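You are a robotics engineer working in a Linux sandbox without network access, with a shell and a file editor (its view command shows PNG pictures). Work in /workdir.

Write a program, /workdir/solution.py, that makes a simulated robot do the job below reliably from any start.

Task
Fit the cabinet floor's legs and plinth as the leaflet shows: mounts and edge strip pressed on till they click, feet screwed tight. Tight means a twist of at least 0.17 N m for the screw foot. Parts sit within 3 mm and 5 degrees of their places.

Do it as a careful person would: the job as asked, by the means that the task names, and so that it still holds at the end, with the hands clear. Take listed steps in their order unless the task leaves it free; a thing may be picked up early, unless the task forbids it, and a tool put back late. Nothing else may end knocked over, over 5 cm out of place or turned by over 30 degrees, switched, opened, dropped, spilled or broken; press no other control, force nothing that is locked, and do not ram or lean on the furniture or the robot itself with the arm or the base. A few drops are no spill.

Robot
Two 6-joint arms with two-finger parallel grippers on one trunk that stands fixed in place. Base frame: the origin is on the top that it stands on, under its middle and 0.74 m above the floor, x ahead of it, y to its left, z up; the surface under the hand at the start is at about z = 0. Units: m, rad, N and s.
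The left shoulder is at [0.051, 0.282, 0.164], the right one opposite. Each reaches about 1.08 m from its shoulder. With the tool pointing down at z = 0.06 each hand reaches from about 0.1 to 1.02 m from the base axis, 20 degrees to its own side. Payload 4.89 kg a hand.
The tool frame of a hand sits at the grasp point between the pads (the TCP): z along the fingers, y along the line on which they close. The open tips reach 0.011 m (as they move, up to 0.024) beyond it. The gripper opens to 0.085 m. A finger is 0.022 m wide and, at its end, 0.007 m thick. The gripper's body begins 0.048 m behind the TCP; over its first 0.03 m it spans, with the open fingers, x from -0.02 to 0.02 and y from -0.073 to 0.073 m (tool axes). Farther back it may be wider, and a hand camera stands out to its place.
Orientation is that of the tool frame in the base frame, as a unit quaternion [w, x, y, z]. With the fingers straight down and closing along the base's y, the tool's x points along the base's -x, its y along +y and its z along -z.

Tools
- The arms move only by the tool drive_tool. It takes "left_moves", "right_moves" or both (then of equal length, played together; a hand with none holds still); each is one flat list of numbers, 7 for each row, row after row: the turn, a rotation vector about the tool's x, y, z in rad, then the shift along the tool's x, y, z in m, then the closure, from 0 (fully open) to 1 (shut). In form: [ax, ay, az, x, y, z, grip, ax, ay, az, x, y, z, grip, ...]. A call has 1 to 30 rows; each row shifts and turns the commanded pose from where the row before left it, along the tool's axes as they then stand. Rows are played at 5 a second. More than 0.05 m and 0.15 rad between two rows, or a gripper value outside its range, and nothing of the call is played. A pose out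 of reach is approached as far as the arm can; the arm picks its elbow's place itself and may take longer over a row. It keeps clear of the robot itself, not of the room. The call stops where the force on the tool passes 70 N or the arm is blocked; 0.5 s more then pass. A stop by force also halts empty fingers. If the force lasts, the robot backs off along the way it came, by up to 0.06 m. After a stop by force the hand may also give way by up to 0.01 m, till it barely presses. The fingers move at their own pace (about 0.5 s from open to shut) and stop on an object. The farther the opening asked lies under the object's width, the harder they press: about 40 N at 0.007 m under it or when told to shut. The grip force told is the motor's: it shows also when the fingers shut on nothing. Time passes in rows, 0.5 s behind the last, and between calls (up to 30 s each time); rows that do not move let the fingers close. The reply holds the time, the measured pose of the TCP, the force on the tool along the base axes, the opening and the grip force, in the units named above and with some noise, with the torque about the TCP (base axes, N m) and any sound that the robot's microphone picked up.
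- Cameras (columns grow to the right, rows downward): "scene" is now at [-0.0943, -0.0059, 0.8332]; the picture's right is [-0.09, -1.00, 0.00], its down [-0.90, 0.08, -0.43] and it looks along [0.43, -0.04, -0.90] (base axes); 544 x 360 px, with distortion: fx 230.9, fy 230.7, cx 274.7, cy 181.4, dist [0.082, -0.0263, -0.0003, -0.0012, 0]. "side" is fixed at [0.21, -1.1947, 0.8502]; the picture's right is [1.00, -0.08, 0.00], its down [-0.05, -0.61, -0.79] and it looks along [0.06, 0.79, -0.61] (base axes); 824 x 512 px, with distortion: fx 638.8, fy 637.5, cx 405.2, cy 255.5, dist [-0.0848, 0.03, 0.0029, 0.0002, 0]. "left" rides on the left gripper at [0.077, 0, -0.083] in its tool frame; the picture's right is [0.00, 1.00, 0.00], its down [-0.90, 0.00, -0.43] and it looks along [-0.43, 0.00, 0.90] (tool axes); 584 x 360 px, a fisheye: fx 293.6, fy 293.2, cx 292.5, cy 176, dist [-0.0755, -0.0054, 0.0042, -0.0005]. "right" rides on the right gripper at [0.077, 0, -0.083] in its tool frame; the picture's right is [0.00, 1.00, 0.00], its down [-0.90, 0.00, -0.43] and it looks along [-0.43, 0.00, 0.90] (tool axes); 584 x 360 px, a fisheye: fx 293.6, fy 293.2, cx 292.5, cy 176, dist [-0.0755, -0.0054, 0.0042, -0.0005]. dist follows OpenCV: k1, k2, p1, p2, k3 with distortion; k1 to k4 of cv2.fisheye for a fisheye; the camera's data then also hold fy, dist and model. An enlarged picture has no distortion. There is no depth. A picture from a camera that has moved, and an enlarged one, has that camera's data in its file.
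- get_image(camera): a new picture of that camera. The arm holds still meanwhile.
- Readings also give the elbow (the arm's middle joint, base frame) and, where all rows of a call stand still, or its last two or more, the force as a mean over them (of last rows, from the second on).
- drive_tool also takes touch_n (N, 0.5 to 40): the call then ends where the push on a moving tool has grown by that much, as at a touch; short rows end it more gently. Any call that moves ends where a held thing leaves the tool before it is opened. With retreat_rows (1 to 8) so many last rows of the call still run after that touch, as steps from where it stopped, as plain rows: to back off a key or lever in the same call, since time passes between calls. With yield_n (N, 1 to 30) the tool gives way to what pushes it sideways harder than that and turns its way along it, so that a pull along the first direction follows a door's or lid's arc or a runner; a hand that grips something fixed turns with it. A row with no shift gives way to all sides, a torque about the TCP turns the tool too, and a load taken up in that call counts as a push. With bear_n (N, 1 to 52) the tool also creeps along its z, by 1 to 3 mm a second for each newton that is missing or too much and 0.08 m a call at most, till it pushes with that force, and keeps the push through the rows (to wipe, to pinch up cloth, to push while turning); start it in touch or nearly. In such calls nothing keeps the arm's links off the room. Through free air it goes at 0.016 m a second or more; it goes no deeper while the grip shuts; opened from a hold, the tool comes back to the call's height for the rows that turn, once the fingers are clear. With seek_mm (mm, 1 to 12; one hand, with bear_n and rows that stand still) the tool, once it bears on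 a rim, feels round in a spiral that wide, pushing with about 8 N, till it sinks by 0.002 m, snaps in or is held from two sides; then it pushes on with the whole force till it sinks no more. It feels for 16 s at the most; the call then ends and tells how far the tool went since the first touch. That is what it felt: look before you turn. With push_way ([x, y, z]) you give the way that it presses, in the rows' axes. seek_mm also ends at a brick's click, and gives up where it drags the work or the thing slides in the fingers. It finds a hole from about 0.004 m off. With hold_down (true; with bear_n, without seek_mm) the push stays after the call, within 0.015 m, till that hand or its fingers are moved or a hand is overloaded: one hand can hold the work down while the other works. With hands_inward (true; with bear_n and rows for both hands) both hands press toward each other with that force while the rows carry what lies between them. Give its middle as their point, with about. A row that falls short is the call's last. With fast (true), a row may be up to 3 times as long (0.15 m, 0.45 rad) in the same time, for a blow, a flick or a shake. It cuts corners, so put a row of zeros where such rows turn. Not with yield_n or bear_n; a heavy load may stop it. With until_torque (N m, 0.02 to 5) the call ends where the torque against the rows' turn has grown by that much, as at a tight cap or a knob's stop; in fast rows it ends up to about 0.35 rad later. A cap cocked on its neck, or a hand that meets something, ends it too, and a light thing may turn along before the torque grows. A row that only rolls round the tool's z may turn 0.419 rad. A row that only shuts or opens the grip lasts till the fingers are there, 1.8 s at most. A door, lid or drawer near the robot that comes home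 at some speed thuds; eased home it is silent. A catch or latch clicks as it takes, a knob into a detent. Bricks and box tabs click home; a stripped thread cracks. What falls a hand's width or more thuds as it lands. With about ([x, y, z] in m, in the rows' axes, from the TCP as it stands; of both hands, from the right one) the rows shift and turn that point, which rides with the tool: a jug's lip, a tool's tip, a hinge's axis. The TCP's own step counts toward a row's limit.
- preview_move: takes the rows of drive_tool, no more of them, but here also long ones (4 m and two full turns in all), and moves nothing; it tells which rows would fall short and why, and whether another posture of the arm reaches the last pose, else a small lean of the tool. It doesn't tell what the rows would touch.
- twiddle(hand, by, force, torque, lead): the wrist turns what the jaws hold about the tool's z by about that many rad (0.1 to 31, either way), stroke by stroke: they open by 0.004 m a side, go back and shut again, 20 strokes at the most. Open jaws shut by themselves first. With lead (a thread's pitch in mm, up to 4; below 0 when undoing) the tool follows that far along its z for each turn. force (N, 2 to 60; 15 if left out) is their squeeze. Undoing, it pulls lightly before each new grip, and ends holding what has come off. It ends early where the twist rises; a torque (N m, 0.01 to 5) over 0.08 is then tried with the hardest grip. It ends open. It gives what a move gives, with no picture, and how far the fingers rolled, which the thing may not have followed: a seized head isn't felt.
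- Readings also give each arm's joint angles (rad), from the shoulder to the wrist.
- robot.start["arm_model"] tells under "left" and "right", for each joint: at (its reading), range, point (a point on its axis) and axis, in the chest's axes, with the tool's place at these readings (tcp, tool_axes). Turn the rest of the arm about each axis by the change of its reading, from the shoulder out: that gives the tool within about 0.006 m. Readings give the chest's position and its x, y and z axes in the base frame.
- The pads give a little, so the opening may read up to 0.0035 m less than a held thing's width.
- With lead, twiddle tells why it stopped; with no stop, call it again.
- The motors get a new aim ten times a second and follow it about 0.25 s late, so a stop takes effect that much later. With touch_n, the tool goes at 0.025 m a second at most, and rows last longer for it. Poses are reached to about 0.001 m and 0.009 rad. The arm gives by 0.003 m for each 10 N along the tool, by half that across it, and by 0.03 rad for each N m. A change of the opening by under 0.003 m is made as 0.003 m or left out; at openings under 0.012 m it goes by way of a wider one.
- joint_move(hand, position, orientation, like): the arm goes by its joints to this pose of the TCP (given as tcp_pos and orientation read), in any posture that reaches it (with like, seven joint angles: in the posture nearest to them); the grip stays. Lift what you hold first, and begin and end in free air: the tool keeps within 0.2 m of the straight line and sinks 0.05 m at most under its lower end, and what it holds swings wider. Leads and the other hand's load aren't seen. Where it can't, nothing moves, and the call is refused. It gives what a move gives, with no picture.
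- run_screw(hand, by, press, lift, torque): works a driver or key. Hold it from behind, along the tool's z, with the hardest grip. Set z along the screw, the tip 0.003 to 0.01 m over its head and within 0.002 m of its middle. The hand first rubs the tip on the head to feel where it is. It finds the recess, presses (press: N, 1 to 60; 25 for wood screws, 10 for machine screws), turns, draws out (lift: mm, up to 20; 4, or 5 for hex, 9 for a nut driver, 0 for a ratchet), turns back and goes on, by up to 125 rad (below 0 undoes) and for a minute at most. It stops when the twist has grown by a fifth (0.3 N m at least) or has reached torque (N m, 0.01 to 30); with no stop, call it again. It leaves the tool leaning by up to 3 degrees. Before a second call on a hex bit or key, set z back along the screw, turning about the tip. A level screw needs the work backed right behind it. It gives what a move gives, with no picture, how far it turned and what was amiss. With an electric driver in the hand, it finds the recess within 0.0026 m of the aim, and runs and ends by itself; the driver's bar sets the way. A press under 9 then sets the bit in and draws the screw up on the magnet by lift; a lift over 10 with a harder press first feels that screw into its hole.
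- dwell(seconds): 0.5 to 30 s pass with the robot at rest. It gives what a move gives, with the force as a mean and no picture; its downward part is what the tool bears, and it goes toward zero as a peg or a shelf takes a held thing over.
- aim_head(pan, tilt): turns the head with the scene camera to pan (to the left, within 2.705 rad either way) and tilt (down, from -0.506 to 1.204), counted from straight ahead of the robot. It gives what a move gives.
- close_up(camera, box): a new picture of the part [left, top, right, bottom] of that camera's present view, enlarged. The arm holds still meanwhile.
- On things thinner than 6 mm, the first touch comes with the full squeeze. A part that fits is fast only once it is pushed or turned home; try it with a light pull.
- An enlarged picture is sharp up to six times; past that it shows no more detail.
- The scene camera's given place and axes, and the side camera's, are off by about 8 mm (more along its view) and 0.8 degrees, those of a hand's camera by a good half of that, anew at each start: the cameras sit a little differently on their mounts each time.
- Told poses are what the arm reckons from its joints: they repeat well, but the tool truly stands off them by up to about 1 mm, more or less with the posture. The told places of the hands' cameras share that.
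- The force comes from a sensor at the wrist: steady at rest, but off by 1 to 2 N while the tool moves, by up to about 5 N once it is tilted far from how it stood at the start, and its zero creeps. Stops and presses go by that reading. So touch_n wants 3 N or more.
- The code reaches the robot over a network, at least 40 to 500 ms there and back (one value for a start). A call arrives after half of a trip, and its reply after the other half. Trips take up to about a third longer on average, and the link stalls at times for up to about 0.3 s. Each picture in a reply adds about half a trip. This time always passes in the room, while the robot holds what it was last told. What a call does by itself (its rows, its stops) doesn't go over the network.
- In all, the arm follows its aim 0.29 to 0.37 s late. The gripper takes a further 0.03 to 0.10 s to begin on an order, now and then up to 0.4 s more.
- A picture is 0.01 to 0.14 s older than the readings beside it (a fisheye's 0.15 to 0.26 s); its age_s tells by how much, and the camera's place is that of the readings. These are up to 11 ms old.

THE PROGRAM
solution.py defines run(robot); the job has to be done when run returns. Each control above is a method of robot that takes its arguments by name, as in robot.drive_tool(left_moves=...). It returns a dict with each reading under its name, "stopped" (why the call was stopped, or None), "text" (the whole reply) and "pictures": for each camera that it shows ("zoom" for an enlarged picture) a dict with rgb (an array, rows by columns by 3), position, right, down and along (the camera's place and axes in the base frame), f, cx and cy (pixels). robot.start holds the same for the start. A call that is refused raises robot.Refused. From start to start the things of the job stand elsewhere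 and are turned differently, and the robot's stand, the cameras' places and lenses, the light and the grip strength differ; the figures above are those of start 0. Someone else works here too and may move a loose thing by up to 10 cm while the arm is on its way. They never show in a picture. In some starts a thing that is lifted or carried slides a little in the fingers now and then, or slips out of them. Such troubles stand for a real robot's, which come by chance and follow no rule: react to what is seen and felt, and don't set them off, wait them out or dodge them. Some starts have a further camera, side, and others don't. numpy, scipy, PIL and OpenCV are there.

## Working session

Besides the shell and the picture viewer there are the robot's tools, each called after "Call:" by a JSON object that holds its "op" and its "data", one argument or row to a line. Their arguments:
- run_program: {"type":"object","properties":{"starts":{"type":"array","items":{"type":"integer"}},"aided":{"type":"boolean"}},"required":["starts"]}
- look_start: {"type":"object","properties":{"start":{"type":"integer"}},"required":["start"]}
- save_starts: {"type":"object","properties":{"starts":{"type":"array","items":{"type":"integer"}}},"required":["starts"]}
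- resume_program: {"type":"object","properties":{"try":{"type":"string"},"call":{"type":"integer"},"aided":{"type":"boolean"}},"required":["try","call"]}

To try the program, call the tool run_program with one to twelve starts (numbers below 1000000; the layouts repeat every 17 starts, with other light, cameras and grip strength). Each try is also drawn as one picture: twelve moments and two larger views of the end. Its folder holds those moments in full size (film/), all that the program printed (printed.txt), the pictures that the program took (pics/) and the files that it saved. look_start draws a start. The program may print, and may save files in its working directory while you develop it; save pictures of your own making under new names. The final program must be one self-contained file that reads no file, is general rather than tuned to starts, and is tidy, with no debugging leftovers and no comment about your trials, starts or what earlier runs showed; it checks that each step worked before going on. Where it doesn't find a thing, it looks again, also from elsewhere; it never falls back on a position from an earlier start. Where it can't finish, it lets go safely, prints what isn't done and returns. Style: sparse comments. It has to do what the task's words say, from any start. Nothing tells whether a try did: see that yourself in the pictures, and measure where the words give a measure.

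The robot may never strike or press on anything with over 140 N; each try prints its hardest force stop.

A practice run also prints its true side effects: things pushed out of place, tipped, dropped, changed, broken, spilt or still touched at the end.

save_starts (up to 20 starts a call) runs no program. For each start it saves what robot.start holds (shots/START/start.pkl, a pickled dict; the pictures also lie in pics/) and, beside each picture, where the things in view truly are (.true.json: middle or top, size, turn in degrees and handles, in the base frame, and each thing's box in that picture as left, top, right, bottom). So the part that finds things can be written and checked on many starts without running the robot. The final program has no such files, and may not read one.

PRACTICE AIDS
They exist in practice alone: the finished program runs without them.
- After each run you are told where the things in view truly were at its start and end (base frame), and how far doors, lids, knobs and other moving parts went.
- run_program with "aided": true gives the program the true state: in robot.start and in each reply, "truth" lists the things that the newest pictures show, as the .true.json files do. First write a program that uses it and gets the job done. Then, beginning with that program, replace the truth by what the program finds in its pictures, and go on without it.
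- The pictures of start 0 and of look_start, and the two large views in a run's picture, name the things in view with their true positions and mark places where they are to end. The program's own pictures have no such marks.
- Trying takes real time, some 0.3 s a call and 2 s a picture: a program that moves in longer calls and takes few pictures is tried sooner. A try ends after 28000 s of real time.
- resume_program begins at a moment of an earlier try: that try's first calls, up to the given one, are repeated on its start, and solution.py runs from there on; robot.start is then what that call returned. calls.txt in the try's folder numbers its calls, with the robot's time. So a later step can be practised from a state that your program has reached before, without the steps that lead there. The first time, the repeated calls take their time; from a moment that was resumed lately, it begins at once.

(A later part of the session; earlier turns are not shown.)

Call:
{"op": "run_program", "data": {
  "starts": [256,257,258,259,260,261,262,264,266,268,269,271]
}}

```text
start 256: the program ran to its end; ended at 1276 s after 632 calls; force stops 0; side effects: none; picture: runs/083_start256/film.png
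truly, at the start (base frame, m): cabinet floor panel middle [0.228, -0.171, 0.012], turned -13.0 degrees; plinth clip middle [0.479, 0.163, 0.015], turned 53.0 degrees; plinth clip middle [0.513, -0.504, 0.015], turned -83.0 degrees; plinth board middle [0.34, 0.06, 0.047], turned 0.0 degrees; leg mount middle [0.344, 0.301, 0.02], turned 1.0 degrees; screw foot middle [0.108, 0.225, 0.028], turned 17.0 degrees; leg mount middle [0.298, -0.362, 0.02], turned 89.0 degrees; screw foot middle [0.192, -0.579, 0.028], turned 51.0 degrees; leg mount middle [0.444, 0.28, 0.02], turned -171.0 degrees; screw foot middle [0.196, 0.158, 0.028], turned 142.0 degrees; leg mount middle [0.195, -0.359, 0.02], turned -73.0 degrees; screw foot middle [0.343, -0.594, 0.028], turned 52.0 degrees; plinth edge strip middle [0.488, -0.268, 0.008], turned -92.0 degrees; leaflet middle [0.633, -0.103, 0.133], turned -89.0 degrees
truly, at the end (base frame, m): cabinet floor panel middle [0.229, -0.171, 0.012], turned -14.0 degrees; plinth clip middle [0.316, -0.261, 0.041], turned -14.0 degrees; plinth clip middle [0.112, -0.212, 0.041], turned -14.0 degrees; plinth board middle [0.208, -0.26, 0.069], turned -14.0 degrees; leg mount middle [0.319, -0.246, 0.041], turned -15.0 degrees; screw foot middle [0.319, -0.246, 0.083], turned -35.0 degrees; leg mount middle [0.139, -0.096, 0.041], turned -14.0 degrees; screw foot middle [0.115, -0.197, 0.083], turned -17.0 degrees; leg mount middle [0.344, -0.145, 0.041], turned -14.0 degrees; screw foot middle [0.344, -0.145, 0.083], turned 112.0 degrees; leg mount middle [0.115, -0.197, 0.041], turned -14.0 degrees; screw foot middle [0.139, -0.096, 0.083], turned 172.0 degrees; plinth edge strip middle [0.208, -0.261, 0.103], turned -14.0 degrees
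Setback: a strip did not go in
All parts are fitted.

start 257: the program ran to its end; ended at 1159 s after 516 calls; force stops 0; side effects: none; picture: runs/083_start257/film.png
truly, at the start (base frame, m): cabinet floor panel middle [0.199, 0.16, 0.012], turned -84.0 degrees; plinth clip middle [0.546, 0.557, 0.015], turned 31.0 degrees; plinth clip middle [0.51, -0.227, 0.015], turned 22.0 degrees; plinth board middle [0.34, 0.36, 0.047], turned 0.0 degrees; leg mount middle [0.387, 0.245, 0.023], turned -96.0 degrees; screw foot middle [0.403, 0.472, 0.028], turned 117.0 degrees; leg mount middle [0.145, -0.176, 0.02], turned -82.0 degrees; screw foot middle [0.229, -0.292, 0.028], turned -164.0 degrees; leg mount middle [0.174, 0.549, 0.02], turned 49.0 degrees; screw foot middle [0.472, 0.297, 0.028], turned 107.0 degrees; leg mount middle [0.438, 0.102, 0.023], turned -3.0 degrees; screw foot middle [0.34, -0.335, 0.028], turned -26.0 degrees; plinth edge strip middle [0.351, -0.07, 0.008], turned -2.0 degrees; leaflet middle [0.629, 0.091, 0.133], turned -93.0 degrees
truly, at the end (base frame, m): cabinet floor panel middle [0.275, 0.16, 0.012], turned -87.0 degrees; plinth clip middle [0.213, 0.051, 0.041], turned -87.0 degrees; plinth clip middle [0.204, 0.261, 0.041], turned -87.0 degrees; plinth board middle [0.184, 0.155, 0.069], turned -87.0 degrees; leg mount middle [0.323, 0.267, 0.041], turned -88.0 degrees; screw foot middle [0.323, 0.267, 0.083], turned 84.0 degrees; leg mount middle [0.228, 0.052, 0.041], turned -87.0 degrees; screw foot middle [0.219, 0.262, 0.083], turned -91.0 degrees; leg mount middle [0.219, 0.262, 0.041], turned 92.0 degrees; screw foot middle [0.332, 0.057, 0.083], turned 136.0 degrees; leg mount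 middle [0.332, 0.057, 0.041], turned -88.0 degrees; screw foot middle [0.228, 0.052, 0.083], turned 44.0 degrees; plinth edge strip middle [0.183, 0.155, 0.103], turned 93.0 degrees
Setback: a clip is not where it was
All parts are fitted.

start 258: the program ran to its end; ended at 1093 s after 514 calls; force stops 0; side effects: none; picture: runs/083_start258/film.png
truly, at the start (base frame, m): cabinet floor panel middle [0.33, -0.15, 0.012], turned -90.0 degrees; plinth clip middle [0.301, 0.325, 0.015], turned -139.0 degrees; plinth clip middle [0.465, -0.544, 0.015], turned 109.0 degrees; plinth board middle [0.34, 0.06, 0.047], turned 0.0 degrees; leg mount middle [0.51, 0.215, 0.02], turned 164.0 degrees; screw foot middle [0.158, 0.271, 0.028], turned 123.0 degrees; leg mount middle [0.204, -0.392, 0.02], turned 107.0 degrees; screw foot middle [0.192, -0.505, 0.028], turned 116.0 degrees; leg mount middle [0.172, 0.176, 0.02], turned 108.0 degrees; screw foot middle [0.421, 0.327, 0.028], turned 90.0 degrees; leg mount middle [0.504, -0.415, 0.02], turned 149.0 degrees; screw foot middle [0.31, -0.657, 0.028], turned 92.0 degrees; plinth edge strip middle [0.34, -0.359, 0.008], turned 0.0 degrees; leaflet middle [0.63, -0.078, 0.133], turned -93.0 degrees; taped screw carton middle [0.71, -0.7, 0.03], turned -98.0 degrees
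truly, at the end (base frame, m): cabinet floor panel middle [0.328, -0.15, 0.012], turned -90.0 degrees; plinth clip middle [0.262, -0.255, 0.041], turned -90.0 degrees; plinth clip middle [0.26, -0.045, 0.041], turned -90.0 degrees; plinth board middle [0.237, -0.151, 0.069], turned -90.0 degrees; leg mount middle [0.38, -0.045, 0.041], turned 90.0 degrees; screw foot middle [0.381, -0.255, 0.083], turned 76.0 degrees; leg mount middle [0.381, -0.255, 0.041], turned 90.0 degrees; screw foot middle [0.277, -0.255, 0.083], turned -128.0 degrees; leg mount middle [0.276, -0.045, 0.041], turned 89.0 degrees; screw foot middle [0.38, -0.045, 0.083], turned 54.0 degrees; leg mount middle [0.277, -0.255, 0.041], turned 89.0 degrees; screw foot middle [0.276, -0.045, 0.083], turned -134.0 degrees; plinth edge strip middle [0.236, -0.151, 0.103], turned 90.0 degrees
Setback: a foot was not gripped well
All parts are fitted.

start 259: the program ran to its end; ended at 1270 s after 567 calls; force stops 0; side effects: none; picture: runs/083_start259/film.png
truly, at the start (base frame, m): cabinet floor panel middle [0.283, -0.095, 0.012], turned 176.0 degrees; plinth clip middle [0.353, 0.32, 0.015], turned 179.0 degrees; plinth clip middle [0.538, -0.479, 0.015], turned -8.0 degrees; plinth board middle [0.34, 0.06, 0.047], turned 0.0 degrees; leg mount middle [0.489, 0.206, 0.02], turned -104.0 degrees; screw foot middle [0.106, 0.146, 0.028], turned -12.0 degrees; leg mount middle [0.405, -0.342, 0.027], turned -82.0 degrees; screw foot middle [0.135, -0.27, 0.028], turned -79.0 degrees; leg mount middle [0.181, 0.134, 0.02], turned 89.0 degrees; screw foot middle [0.19, 0.318, 0.028], turned 68.0 degrees; leg mount middle [0.18, -0.546, 0.02], turned -177.0 degrees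; screw foot middle [0.447, -0.624, 0.028], turned -65.0 degrees; plinth edge strip middle [0.32, -0.358, 0.008], turned -9.0 degrees; leaflet middle [0.625, -0.174, 0.133], turned -85.0 degrees; taped screw carton middle [0.71, -0.7, 0.03], turned -98.0 degrees
truly, at the end (base frame, m): cabinet floor panel middle [0.283, -0.097, 0.012], turned 176.0 degrees; plinth clip middle [0.392, -0.036, 0.041], turned 176.0 degrees; plinth clip middle [0.182, -0.023, 0.041], turned 176.0 degrees; plinth board middle [0.289, -0.005, 0.069], turned -4.0 degrees; leg mount middle [0.391, -0.051, 0.041], turned 176.0 degrees; screw foot middle [0.175, -0.142, 0.083], turned 56.0 degrees; leg mount middle [0.181, -0.038, 0.041], turned 176.0 degrees; screw foot middle [0.385, -0.155, 0.083], turned -49.0 degrees; leg mount middle [0.385, -0.155, 0.041], turned 175.0 degrees; screw foot middle [0.181, -0.038, 0.083], turned -4.0 degrees; leg mount middle [0.175, -0.142, 0.041], turned 176.0 degrees; screw foot middle [0.391, -0.051, 0.083], turned 22.0 degrees; plinth edge strip middle [0.289, -0.005, 0.103], turned -4.0 degrees
Setback: a foot was not gripped well
All parts are fitted.

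start 260: the program ran to its end; ended at 1256 s after 541 calls; force stops 0; side effects: none; picture: runs/083_start260/film.png
truly, at the start (base frame, m): cabinet floor panel middle [0.33, 0.05, 0.012], turned -90.0 degrees; plinth clip middle [0.514, 0.324, 0.015], turned -71.0 degrees; plinth clip middle [0.119, -0.241, 0.015], turned -26.0 degrees; plinth board middle [0.34, 0.26, 0.047], turned 0.0 degrees; leg mount middle [0.173, 0.315, 0.02], turned -17.0 degrees; screw foot middle [0.179, 0.501, 0.028], turned -106.0 degrees; leg mount middle [0.47, -0.216, 0.02], turned 149.0 degrees; screw foot middle [0.255, -0.325, 0.036], turned -90.0 degrees; leg mount middle [0.43, 0.443, 0.02], turned 128.0 degrees; screw foot middle [0.137, 0.131, 0.028], turned 163.0 degrees; leg mount middle [0.071, -0.111, 0.02], turned -34.0 degrees; screw foot middle [0.432, -0.387, 0.028], turned 64.0 degrees; plinth edge strip middle [0.261, -0.147, 0.008], turned -5.0 degrees; leaflet middle [0.628, 0.011, 0.133], turned -92.0 degrees
truly, at the end (base frame, m): cabinet floor panel middle [0.329, 0.05, 0.012], turned -90.0 degrees; plinth clip middle [0.262, -0.055, 0.041], turned -91.0 degrees; plinth clip middle [0.262, 0.155, 0.041], turned -91.0 degrees; plinth board middle [0.238, 0.05, 0.069], turned 90.0 degrees; leg mount middle [0.278, 0.155, 0.041], turned -91.0 degrees; screw foot middle [0.278, 0.155, 0.083], turned 114.0 degrees; leg mount middle [0.381, 0.155, 0.041], turned -91.0 degrees; screw foot middle [0.277, -0.055, 0.083], turned -26.0 degrees; leg mount middle [0.381, -0.056, 0.041], turned 89.0 degrees; screw foot middle [0.381, -0.056, 0.083], turned -176.0 degrees; leg mount middle [0.277, -0.055, 0.041], turned 89.0 degrees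; screw foot middle [0.381, 0.155, 0.083], turned 141.0 degrees; plinth edge strip middle [0.237, 0.05, 0.103], turned -90.0 degrees
Setback: a clip was not gripped well
All parts are fitted.

start 261: the program ran to its end; ended at 1056 s after 521 calls; force stops 0; side effects: none; picture: runs/083_start261/film.png
truly, at the start (base frame, m): cabinet floor panel middle [0.304, -0.064, 0.012], turned 91.0 degrees; plinth clip middle [0.546, 0.259, 0.015], turned 160.0 degrees; plinth clip middle [0.448, -0.534, 0.015], turned 84.0 degrees; plinth board middle [0.29, 0.11, 0.047], turned 0.0 degrees; leg mount middle [0.112, 0.286, 0.02], turned -47.0 degrees; screw foot middle [0.105, 0.188, 0.02], turned -83.0 degrees; leg mount middle [0.368, -0.283, 0.025], turned 102.0 degrees; screw foot middle [0.08, -0.549, 0.02], turned -100.0 degrees; leg mount middle [0.11, 0.082, 0.02], turned -165.0 degrees; screw foot middle [0.35, 0.299, 0.028], turned 17.0 degrees; leg mount middle [0.248, -0.324, 0.034], turned -102.0 degrees; screw foot middle [0.393, -0.393, 0.028], turned 103.0 degrees; plinth edge strip middle [0.29, -0.31, 0.008], turned 0.0 degrees; leaflet middle [0.601, -0.079, 0.133], turned -97.0 degrees; taped screw carton middle [0.66, -0.65, 0.03], turned -98.0 degrees
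truly, at the end (base frame, m): cabinet floor panel middle [0.303, -0.065, 0.012], turned 91.0 degrees; plinth clip middle [0.368, 0.041, 0.041], turned 90.0 degrees; plinth clip middle [0.372, -0.169, 0.041], turned 91.0 degrees; plinth board middle [0.395, -0.064, 0.069], turned 91.0 degrees; leg mount middle [0.253, -0.17, 0.041], turned 90.0 degrees; screw foot middle [0.253, -0.17, 0.083], turned -115.0 degrees; leg mount middle [0.249, 0.04, 0.041], turned -90.0 degrees; screw foot middle [0.357, -0.169, 0.083], turned 124.0 degrees; leg mount middle [0.353, 0.041, 0.041], turned -90.0 degrees; screw foot middle [0.249, 0.04, 0.083], turned 6.0 degrees; leg mount middle [0.357, -0.169, 0.041], turned -90.0 degrees; screw foot middle [0.353, 0.041, 0.083], turned 173.0 degrees; plinth edge strip middle [0.395, -0.064, 0.103], turned 91.0 degrees
All parts are fitted.

start 262: the program ran to its end; ended at 1083 s after 557 calls; force stops 0; side effects: none; picture: runs/083_start262/film.png
truly, at the start (base frame, m): cabinet floor panel middle [0.31, -0.11, 0.012], turned -170.0 degrees; plinth clip middle [0.545, 0.216, 0.015], turned 54.0 degrees; plinth clip middle [0.622, -0.477, 0.015], turned -73.0 degrees; plinth board middle [0.34, 0.06, 0.047], turned 0.0 degrees; leg mount middle [0.173, 0.253, 0.02], turned -129.0 degrees; screw foot middle [0.091, 0.105, 0.028], turned 98.0 degrees; leg mount middle [0.445, -0.578, 0.02], turned -4.0 degrees; screw foot middle [0.288, -0.288, 0.031], turned 1.0 degrees; leg mount middle [0.414, 0.138, 0.02], turned -144.0 degrees; screw foot middle [0.294, 0.341, 0.028], turned -86.0 degrees; leg mount middle [0.218, -0.387, 0.027], turned -53.0 degrees; screw foot middle [0.366, -0.595, 0.028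], turned 65.0 degrees; plinth edge strip middle [0.34, -0.36, 0.008], turned 0.0 degrees; leaflet middle [0.634, -0.212, 0.133], turned -93.0 degrees; taped screw carton middle [0.71, -0.7, 0.03], turned -98.0 degrees
truly, at the end (base frame, m): cabinet floor panel middle [0.309, -0.11, 0.012], turned -170.0 degrees; plinth clip middle [0.402, -0.026, 0.041], turned -171.0 degrees; plinth clip middle [0.194, -0.062, 0.041], turned -171.0 degrees; plinth board middle [0.294, -0.02, 0.069], turned 10.0 degrees; leg mount middle [0.404, -0.041, 0.041], turned -171.0 degrees; screw foot middle [0.214, -0.179, 0.083], turned 67.0 degrees; leg mount middle [0.421, -0.144, 0.041], turned -171.0 degrees; screw foot middle [0.404, -0.041, 0.083], turned 49.0 degrees; leg mount middle [0.197, -0.077, 0.041], turned -171.0 degrees; screw foot middle [0.197, -0.077, 0.083], turned -155.0 degrees; leg mount middle [0.214, -0.179, 0.041], turned 9.0 degrees; screw foot middle [0.421, -0.144, 0.083], turned 142.0 degrees; plinth edge strip middle [0.294, -0.02, 0.103], turned 10.0 degrees
Setback: the fingers met something on the way to a mount
All parts are fitted.

start 264: the program ran to its end; ended at 1206 s after 591 calls; force stops 0; side effects: none; picture: runs/083_start264/film.png
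truly, at the start (base frame, m): cabinet floor panel middle [0.213, -0.012, 0.012], turned -95.0 degrees; plinth clip middle [0.461, 0.332, 0.015], turned 176.0 degrees; plinth clip middle [0.406, -0.275, 0.015], turned -170.0 degrees; plinth board middle [0.34, 0.21, 0.047], turned 0.0 degrees; leg mount middle [0.285, 0.437, 0.02], turned 81.0 degrees; screw foot middle [0.359, 0.523, 0.028], turned -53.0 degrees; leg mount middle [0.484, -0.392, 0.02], turned -178.0 degrees; screw foot middle [0.249, -0.49, 0.028], turned -116.0 degrees; leg mount middle [0.345, 0.29, 0.044], turned -90.0 degrees; screw foot middle [0.606, 0.337, 0.028], turned 129.0 degrees; leg mount middle [0.451, -0.005, 0.021], turned 122.0 degrees; screw foot middle [0.411, -0.368, 0.02], turned 133.0 degrees; plinth edge strip middle [0.34, -0.21, 0.008], turned 0.0 degrees; leaflet middle [0.637, 0.03, 0.133], turned -85.0 degrees; taped screw carton middle [0.71, -0.55, 0.03], turned -98.0 degrees
truly, at the end (base frame, m): cabinet floor panel middle [0.272, -0.016, 0.012], turned -95.0 degrees; plinth clip middle [0.214, 0.095, 0.041], turned -96.0 degrees; plinth clip middle [0.196, -0.115, 0.041], turned -95.0 degrees; plinth board middle [0.181, -0.008, 0.069], turned 85.0 degrees; leg mount middle [0.211, -0.116, 0.041], turned 84.0 degrees; screw foot middle [0.211, -0.116, 0.083], turned 50.0 degrees; leg mount middle [0.315, -0.125, 0.041], turned -96.0 degrees; screw foot middle [0.229, 0.093, 0.083], turned -51.0 degrees; leg mount middle [0.333, 0.084, 0.041], turned -96.0 degrees; screw foot middle [0.333, 0.084, 0.083], turned 94.0 degrees; leg mount middle [0.229, 0.093, 0.041], turned 84.0 degrees; screw foot middle [0.315, -0.125, 0.083], turned -134.0 degrees; plinth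 edge strip middle [0.18, -0.008, 0.103], turned -95.0 degrees
Setback: the left arm was held up (stopped in row 30 (left hand): the held thing left the tool; the commanded pose is now the measured one)
Setback: the right arm was held up (stopped in row 5 (right hand): the held thing left the tool; the commanded pose is now the measured one)
Setback: a foot was not gripped well
Setback: the right arm was held up (stopped in row 7 (right hand): the held thing left the tool; the commanded pose is now the measured one)
All parts are fitted.

start 266: the program ran to its end; ended at 932 s after 482 calls; force stops 0; side effects: none; picture: runs/083_start266/film.png
truly, at the start (base frame, m): cabinet floor panel middle [0.296, 0.013, 0.012], turned 9.0 degrees; plinth clip middle [0.552, 0.356, 0.015], turned -49.0 degrees; plinth clip middle [0.498, -0.316, 0.015], turned 163.0 degrees; plinth board middle [0.34, 0.26, 0.047], turned 0.0 degrees; leg mount middle [0.276, 0.289, 0.045], turned 0.0 degrees; screw foot middle [0.201, 0.425, 0.028], turned 116.0 degrees; leg mount middle [0.243, -0.428, 0.02], turned 56.0 degrees; screw foot middle [0.355, -0.394, 0.028], turned -62.0 degrees; leg mount middle [0.309, 0.538, 0.02], turned 170.0 degrees; screw foot middle [0.402, 0.475, 0.028], turned 61.0 degrees; leg mount middle [0.17, -0.338, 0.02], turned -17.0 degrees; screw foot middle [0.556, -0.22, 0.028], turned 167.0 degrees; plinth edge strip middle [0.225, -0.15, 0.008], turned 3.0 degrees; leaflet middle [0.649, 0.054, 0.133], turned -97.0 degrees
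truly, at the end (base frame, m): cabinet floor panel middle [0.295, 0.014, 0.012], turned 8.0 degrees; plinth clip middle [0.409, -0.037, 0.041], turned 8.0 degrees; plinth clip middle [0.201, -0.067, 0.041], turned 8.0 degrees; plinth board middle [0.308, -0.076, 0.069], turned 8.0 degrees; leg mount middle [0.407, -0.022, 0.041], turned -172.0 degrees; screw foot middle [0.183, 0.05, 0.083], turned 151.0 degrees; leg mount middle [0.199, -0.052, 0.041], turned 7.0 degrees; screw foot middle [0.391, 0.081, 0.083], turned -21.0 degrees; leg mount middle [0.391, 0.081, 0.041], turned 8.0 degrees; screw foot middle [0.199, -0.052, 0.083], turned -23.0 degrees; leg mount middle [0.183, 0.05, 0.041], turned 7.0 degrees; screw foot middle [0.407, -0.022, 0.083], turned -179.0 degrees; plinth edge strip middle [0.308, -0.077, 0.103], turned 8.0 degrees
All parts are fitted.

start 268: the program ran to its end; ended at 1128 s after 555 calls; force stops 0; side effects: none; picture: runs/083_start268/film.png
truly, at the start (base frame, m): cabinet floor panel middle [0.261, -0.012, 0.012], turned -180.0 degrees; plinth clip middle [0.546, 0.201, 0.015], turned 95.0 degrees; plinth clip middle [0.476, -0.392, 0.015], turned 45.0 degrees; plinth board middle [0.34, 0.16, 0.047], turned 0.0 degrees; leg mount middle [0.527, 0.293, 0.02], turned 38.0 degrees; screw foot middle [0.187, 0.343, 0.028], turned -138.0 degrees; leg mount middle [0.275, -0.521, 0.02], turned -63.0 degrees; screw foot middle [0.178, -0.48, 0.02], turned -39.0 degrees; leg mount middle [0.423, 0.336, 0.02], turned -12.0 degrees; screw foot middle [0.335, 0.405, 0.02], turned 28.0 degrees; leg mount middle [0.183, -0.302, 0.02], turned 138.0 degrees; screw foot middle [0.105, -0.203, 0.028], turned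 88.0 degrees; plinth edge strip middle [0.34, -0.26, 0.008], turned 0.0 degrees; leaflet middle [0.634, -0.12, 0.133], turned -88.0 degrees; taped screw carton middle [0.71, -0.6, 0.03], turned -98.0 degrees
truly, at the end (base frame, m): cabinet floor panel middle [0.26, -0.013, 0.012], turned 180.0 degrees; plinth clip middle [0.366, 0.054, 0.041], turned 179.0 degrees; plinth clip middle [0.156, 0.055, 0.041], turned 179.0 degrees; plinth board middle [0.261, 0.079, 0.069], turned 0.0 degrees; leg mount middle [0.366, 0.039, 0.041], turned 179.0 degrees; screw foot middle [0.365, -0.065, 0.083], turned 0.0 degrees; leg mount middle [0.155, -0.064, 0.041], turned -1.0 degrees; screw foot middle [0.155, -0.064, 0.083], turned -155.0 degrees; leg mount middle [0.155, 0.04, 0.041], turned -1.0 degrees; screw foot middle [0.155, 0.04, 0.083], turned 51.0 degrees; leg mount middle [0.365, -0.065, 0.041], turned 180.0 degrees; screw foot middle [0.366, 0.039, 0.083], turned 131.0 degrees; plinth edge strip middle [0.261, 0.08, 0.103], turned 0.0 degrees
Setback: a mount slipped out
Setback: the right arm was held up (stopped in row 5 (right hand): the held thing left the tool; the commanded pose is now the measured one)
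Setback: the left arm was held up (stopped in row 5 (left hand): the held thing left the tool; the commanded pose is now the measured one)
All parts are fitted.

start 269: the program ran to its end; ended at 1028 s after 513 calls; force stops 0; side effects: none; picture: runs/083_start269/film.png
truly, at the start (base frame, m): cabinet floor panel middle [0.247, -0.075, 0.012], turned -28.0 degrees; plinth clip middle [0.511, 0.215, 0.015], turned -133.0 degrees; plinth clip middle [0.245, -0.576, 0.015], turned -118.0 degrees; plinth board middle [0.34, 0.11, 0.047], turned 0.0 degrees; leg mount middle [0.186, 0.153, 0.02], turned 26.0 degrees; screw foot middle [0.117, 0.302, 0.028], turned -81.0 degrees; leg mount middle [0.527, -0.374, 0.02], turned 97.0 degrees; screw foot middle [0.477, -0.462, 0.028], turned 83.0 degrees; leg mount middle [0.345, 0.19, 0.044], turned -90.0 degrees; screw foot middle [0.293, 0.366, 0.028], turned 169.0 degrees; leg mount middle [0.27, -0.285, 0.028], turned -19.0 degrees; screw foot middle [0.419, -0.403, 0.02], turned 83.0 degrees; plinth edge strip middle [0.256, -0.316, 0.008], turned 7.0 degrees; leaflet middle [0.642, -0.11, 0.133], turned -85.0 degrees; taped screw carton middle [0.71, -0.65, 0.03], turned -98.0 degrees
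truly, at the end (base frame, m): cabinet floor panel middle [0.247, -0.075, 0.012], turned -27.0 degrees; plinth clip middle [0.31, -0.182, 0.041], turned -27.0 degrees; plinth clip middle [0.123, -0.086, 0.041], turned -28.0 degrees; plinth board middle [0.205, -0.156, 0.069], turned -27.0 degrees; leg mount middle [0.13, -0.072, 0.041], turned -28.0 degrees; screw foot middle [0.13, -0.072, 0.083], turned 6.0 degrees; leg mount middle [0.317, -0.169, 0.041], turned -28.0 degrees; screw foot middle [0.364, -0.077, 0.083], turned 134.0 degrees; leg mount middle [0.364, -0.077, 0.041], turned -28.0 degrees; screw foot middle [0.178, 0.02, 0.083], turned 173.0 degrees; leg mount middle [0.178, 0.02, 0.041], turned 152.0 degrees; screw foot middle [0.317, -0.169, 0.083], turned -136.0 degrees; plinth edge strip middle [0.205, -0.156, 0.103], turned -27.0 degrees
Setback: the fingers met something on the way to a foot
All parts are fitted.

start 271: the program ran to its end; ended at 1044 s after 530 calls; force stops 0; side effects: none; picture: runs/083_start271/film.png
truly, at the start (base frame, m): cabinet floor panel middle [0.287, 0.015, 0.012], turned -2.0 degrees; plinth clip middle [0.493, 0.343, 0.015], turned -178.0 degrees; plinth clip middle [0.632, -0.239, 0.015], turned 61.0 degrees; plinth board middle [0.34, 0.26, 0.047], turned 0.0 degrees; leg mount middle [0.186, 0.388, 0.02], turned 122.0 degrees; screw foot middle [0.202, 0.504, 0.028], turned 99.0 degrees; leg mount middle [0.507, -0.243, 0.02], turned -50.0 degrees; screw foot middle [0.255, -0.384, 0.028], turned 47.0 degrees; leg mount middle [0.261, 0.177, 0.023], turned -82.0 degrees; screw foot middle [0.345, 0.425, 0.036], turned -90.0 degrees; leg mount middle [0.15, -0.184, 0.028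], turned -155.0 degrees; screw foot middle [0.146, -0.266, 0.028], turned 165.0 degrees; plinth edge strip middle [0.276, -0.155, 0.008], turned -2.0 degrees; leaflet middle [0.617, 0.066, 0.133], turned -91.0 degrees; taped screw carton middle [0.71, -0.5, 0.03], turned -98.0 degrees
truly, at the end (base frame, m): cabinet floor panel middle [0.287, 0.015, 0.012], turned -1.0 degrees; plinth clip middle [0.39, -0.055, 0.041], turned -2.0 degrees; plinth clip middle [0.18, -0.05, 0.041], turned -2.0 degrees; plinth board middle [0.285, -0.077, 0.069], turned -1.0 degrees; leg mount middle [0.183, 0.069, 0.041], turned 178.0 degrees; screw foot middle [0.18, -0.035, 0.083], turned 21.0 degrees; leg mount middle [0.393, 0.064, 0.041], turned -2.0 degrees; screw foot middle [0.183, 0.069, 0.083], turned 19.0 degrees; leg mount middle [0.18, -0.035, 0.041], turned 178.0 degrees; screw foot middle [0.393, 0.064, 0.083], turned -149.0 degrees; leg mount middle [0.391, -0.039, 0.041], turned -2.0 degrees; screw foot middle [0.391, -0.039, 0.083], turned -156.0 degrees; plinth edge strip middle [0.285, -0.077, 0.103], turned -1.0 degrees
Setback: a foot was not gripped well
All parts are fitted.
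```

```bash
cd /workdir && cmp solution.py /tmp/final_083.py && cmp solution.py runs/083_start264/solution.py && echo "final file = tested file" && python - <<'E'
import numpy as np
# start: panel xy, yaw; mounts; clips; board; strip (mm, from the true end positions)
D={256:((229,-171),-14,[(319,-246),(139,-96),(344,-145),(115,-197)],[(316,-261),(112,-212)],(208,-260),(208,-261)),
257:((275,160),-87,[(323,267),(228,52),(219,262),(332,57)],[(213,51),(204,261)],(184,155),(183,155)),
258:((328,-150),-90,[(380,-45),(381,-255),(276,-45),(277,-255)],[(262,-255),(260,-45)],(237,-151),(236,-151)),
259:((283,-97),176,[(391,-51),(181,-38),(385,-155),(175,-142)],[(392,-36),(182,-23)],(289,-5),(289,-5)),
260:((329,50),-90,[(278,155),(381,155),(381,-56),(277,-55)],[(262,-55),(262,155)],(238,50),(237,50)),
261:((303,-65),91,[(253,-170),(249,40),(353,41),(357,-169)],[(368,41),(372,-169)],(395,-64),(395,-64)),
262:((309,-110),-170,[(404,-41),(421,-144),(197,-77),(214,-179)],[(402,-26),(194,-62)],(294,-20),(294,-20)),
264:((272,-16),-95,[(211,-116),(315,-125),(333,84),(229,93)],[(214,95),(196,-115)],(181,-8),(180,-8)),
266:((295,14),8,[(407,-22),(199,-52),(391,81),(183,50)],[(409,-37),(201,-67)],(308,-76),(308,-77)),
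268:((260,-13),180,[(366,39),(155,-64),(155,40),(365,-65)],[(366,54),(156,55)],(261,79),(261,80)),
269:((247,-75),-27,[(130,-72),(317,-169),(364,-77),(178,20)],[(310,-182),(123,-86)],(205,-156),(205,-156)),
271:((287,15),-1,[(183,69),(393,64),(180,-35),(391,-39)],[(390,-55),(180,-50)],(285,-77),(285,-77))}
for n,(c,yaw,M,C,B,S) in D.items():
    best=None
    for a in np.radians(yaw+np.linspace(-.5,.5,21)):
        R=np.array([[np.cos(a),np.sin(a)],[-np.sin(a),np.cos(a)]]); L=lambda p:(np.array(p,float)-c)@R.T
        e=np.linalg.norm(np.abs(L(M))-(105,52),axis=1).max()
        if best is None or e<best[0]: best=(e,L(C).round(1).tolist(),np.linalg.norm(L(B)-(0,-90.2)),np.linalg.norm(L(S)-(0,-90.2)))
    print(n,'mount %.1f'%best[0],'clips',best[1],'board %.1f strip %.1f mm'%best[2:])
E
grep -c "" runs/083_start*/printed.txt | tr '\n' ' '
```

```text
final file = tested file
256 mount 0.7 clips [[105.7, -67.0], [-104.1, -67.4]] board 1.3 strip 2.3 mm
257 mount 0.9 clips [[106.1, -66.8], [-104.1, -66.4]] board 1.3 strip 2.1 mm
258 mount 0.6 clips [[104.7, -66.5], [-105.3, -67.5]] board 1.0 strip 1.9 mm
259 mount 0.7 clips [[-105.0, -67.7], [105.4, -67.5]] board 2.0 strip 2.0 mm
260 mount 0.9 clips [[105.2, -66.6], [-104.8, -67.4]] board 0.9 strip 1.8 mm
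261 mount 0.9 clips [[105.0, -66.6], [-105.0, -67.4]] board 1.8 strip 1.8 mm
262 mount 0.6 clips [[-105.9, -67.0], [105.2, -66.8]] board 1.1 strip 1.1 mm
264 mount 0.3 clips [[-105.6, -67.4], [105.2, -67.2]] board 1.2 strip 2.1 mm
266 mount 0.7 clips [[105.4, -66.9], [-104.7, -66.6]] board 0.7 strip 1.7 mm
268 mount 0.9 clips [[-105.8, -67.4], [104.2, -67.6]] board 1.9 strip 2.9 mm
269 mount 0.9 clips [[105.2, -66.0], [-105.0, -66.8]] board 1.0 strip 1.0 mm
271 mount 0.9 clips [[104.6, -67.6], [-105.5, -67.4]] board 1.8 strip 1.8 mm
runs/083_start256/printed.txt:2 runs/083_start257/printed.txt:2 runs/083_start258/printed.txt:2 runs/083_start259/printed.txt:2 runs/083_start260/printed.txt:2 runs/083_start261/printed.txt:1 runs/083_start262/printed.txt:2 runs/083_start264/printed.txt:5 runs/083_start266/printed.txt:1 runs/083_start268/printed.txt:4 runs/083_start269/printed.txt:2 runs/083_start271/printed.txt:2 
```

View /workdir/runs/083_start264/film.png

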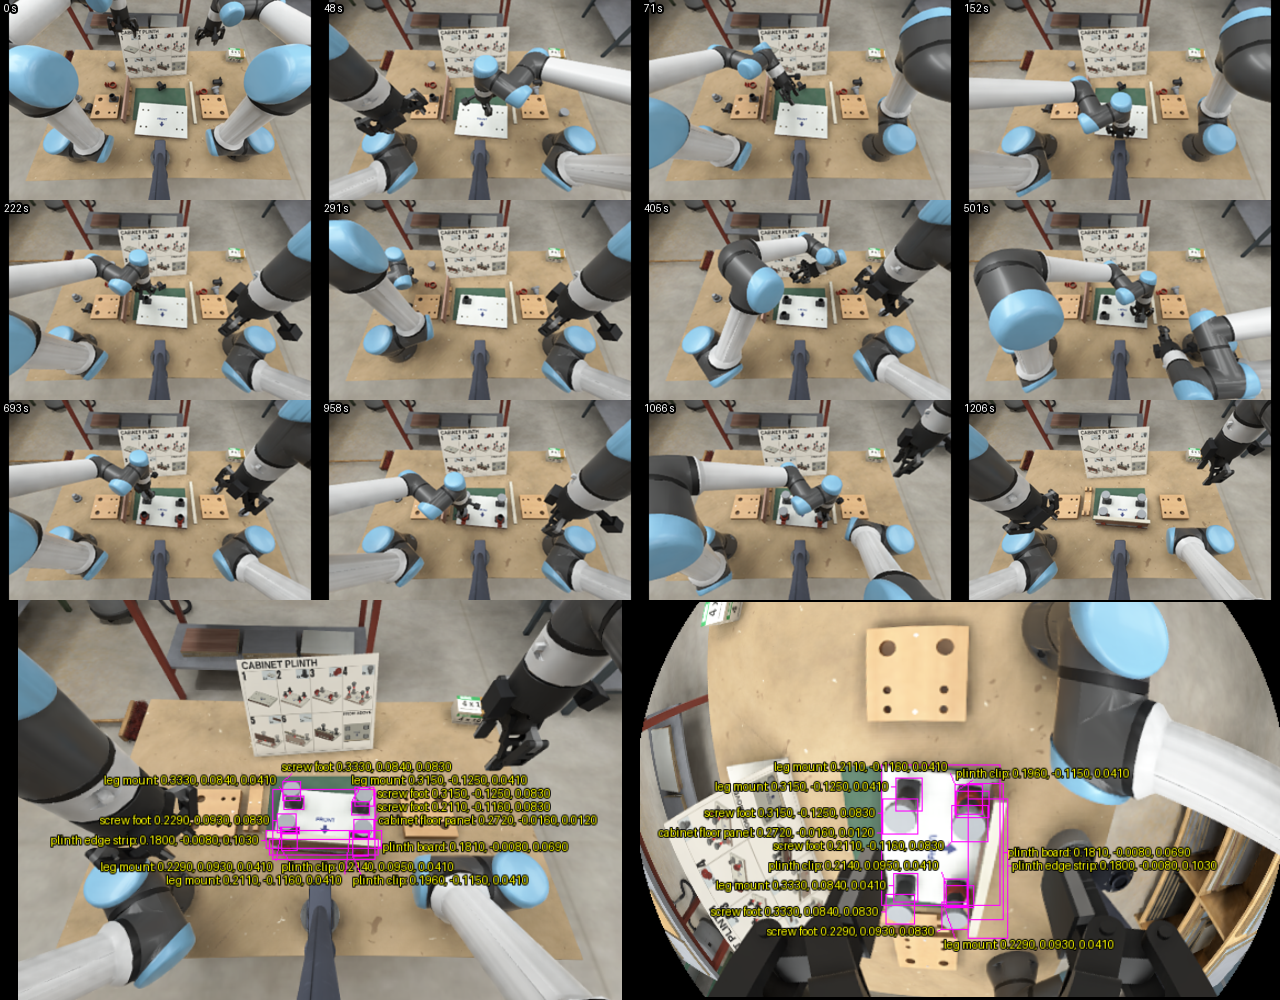

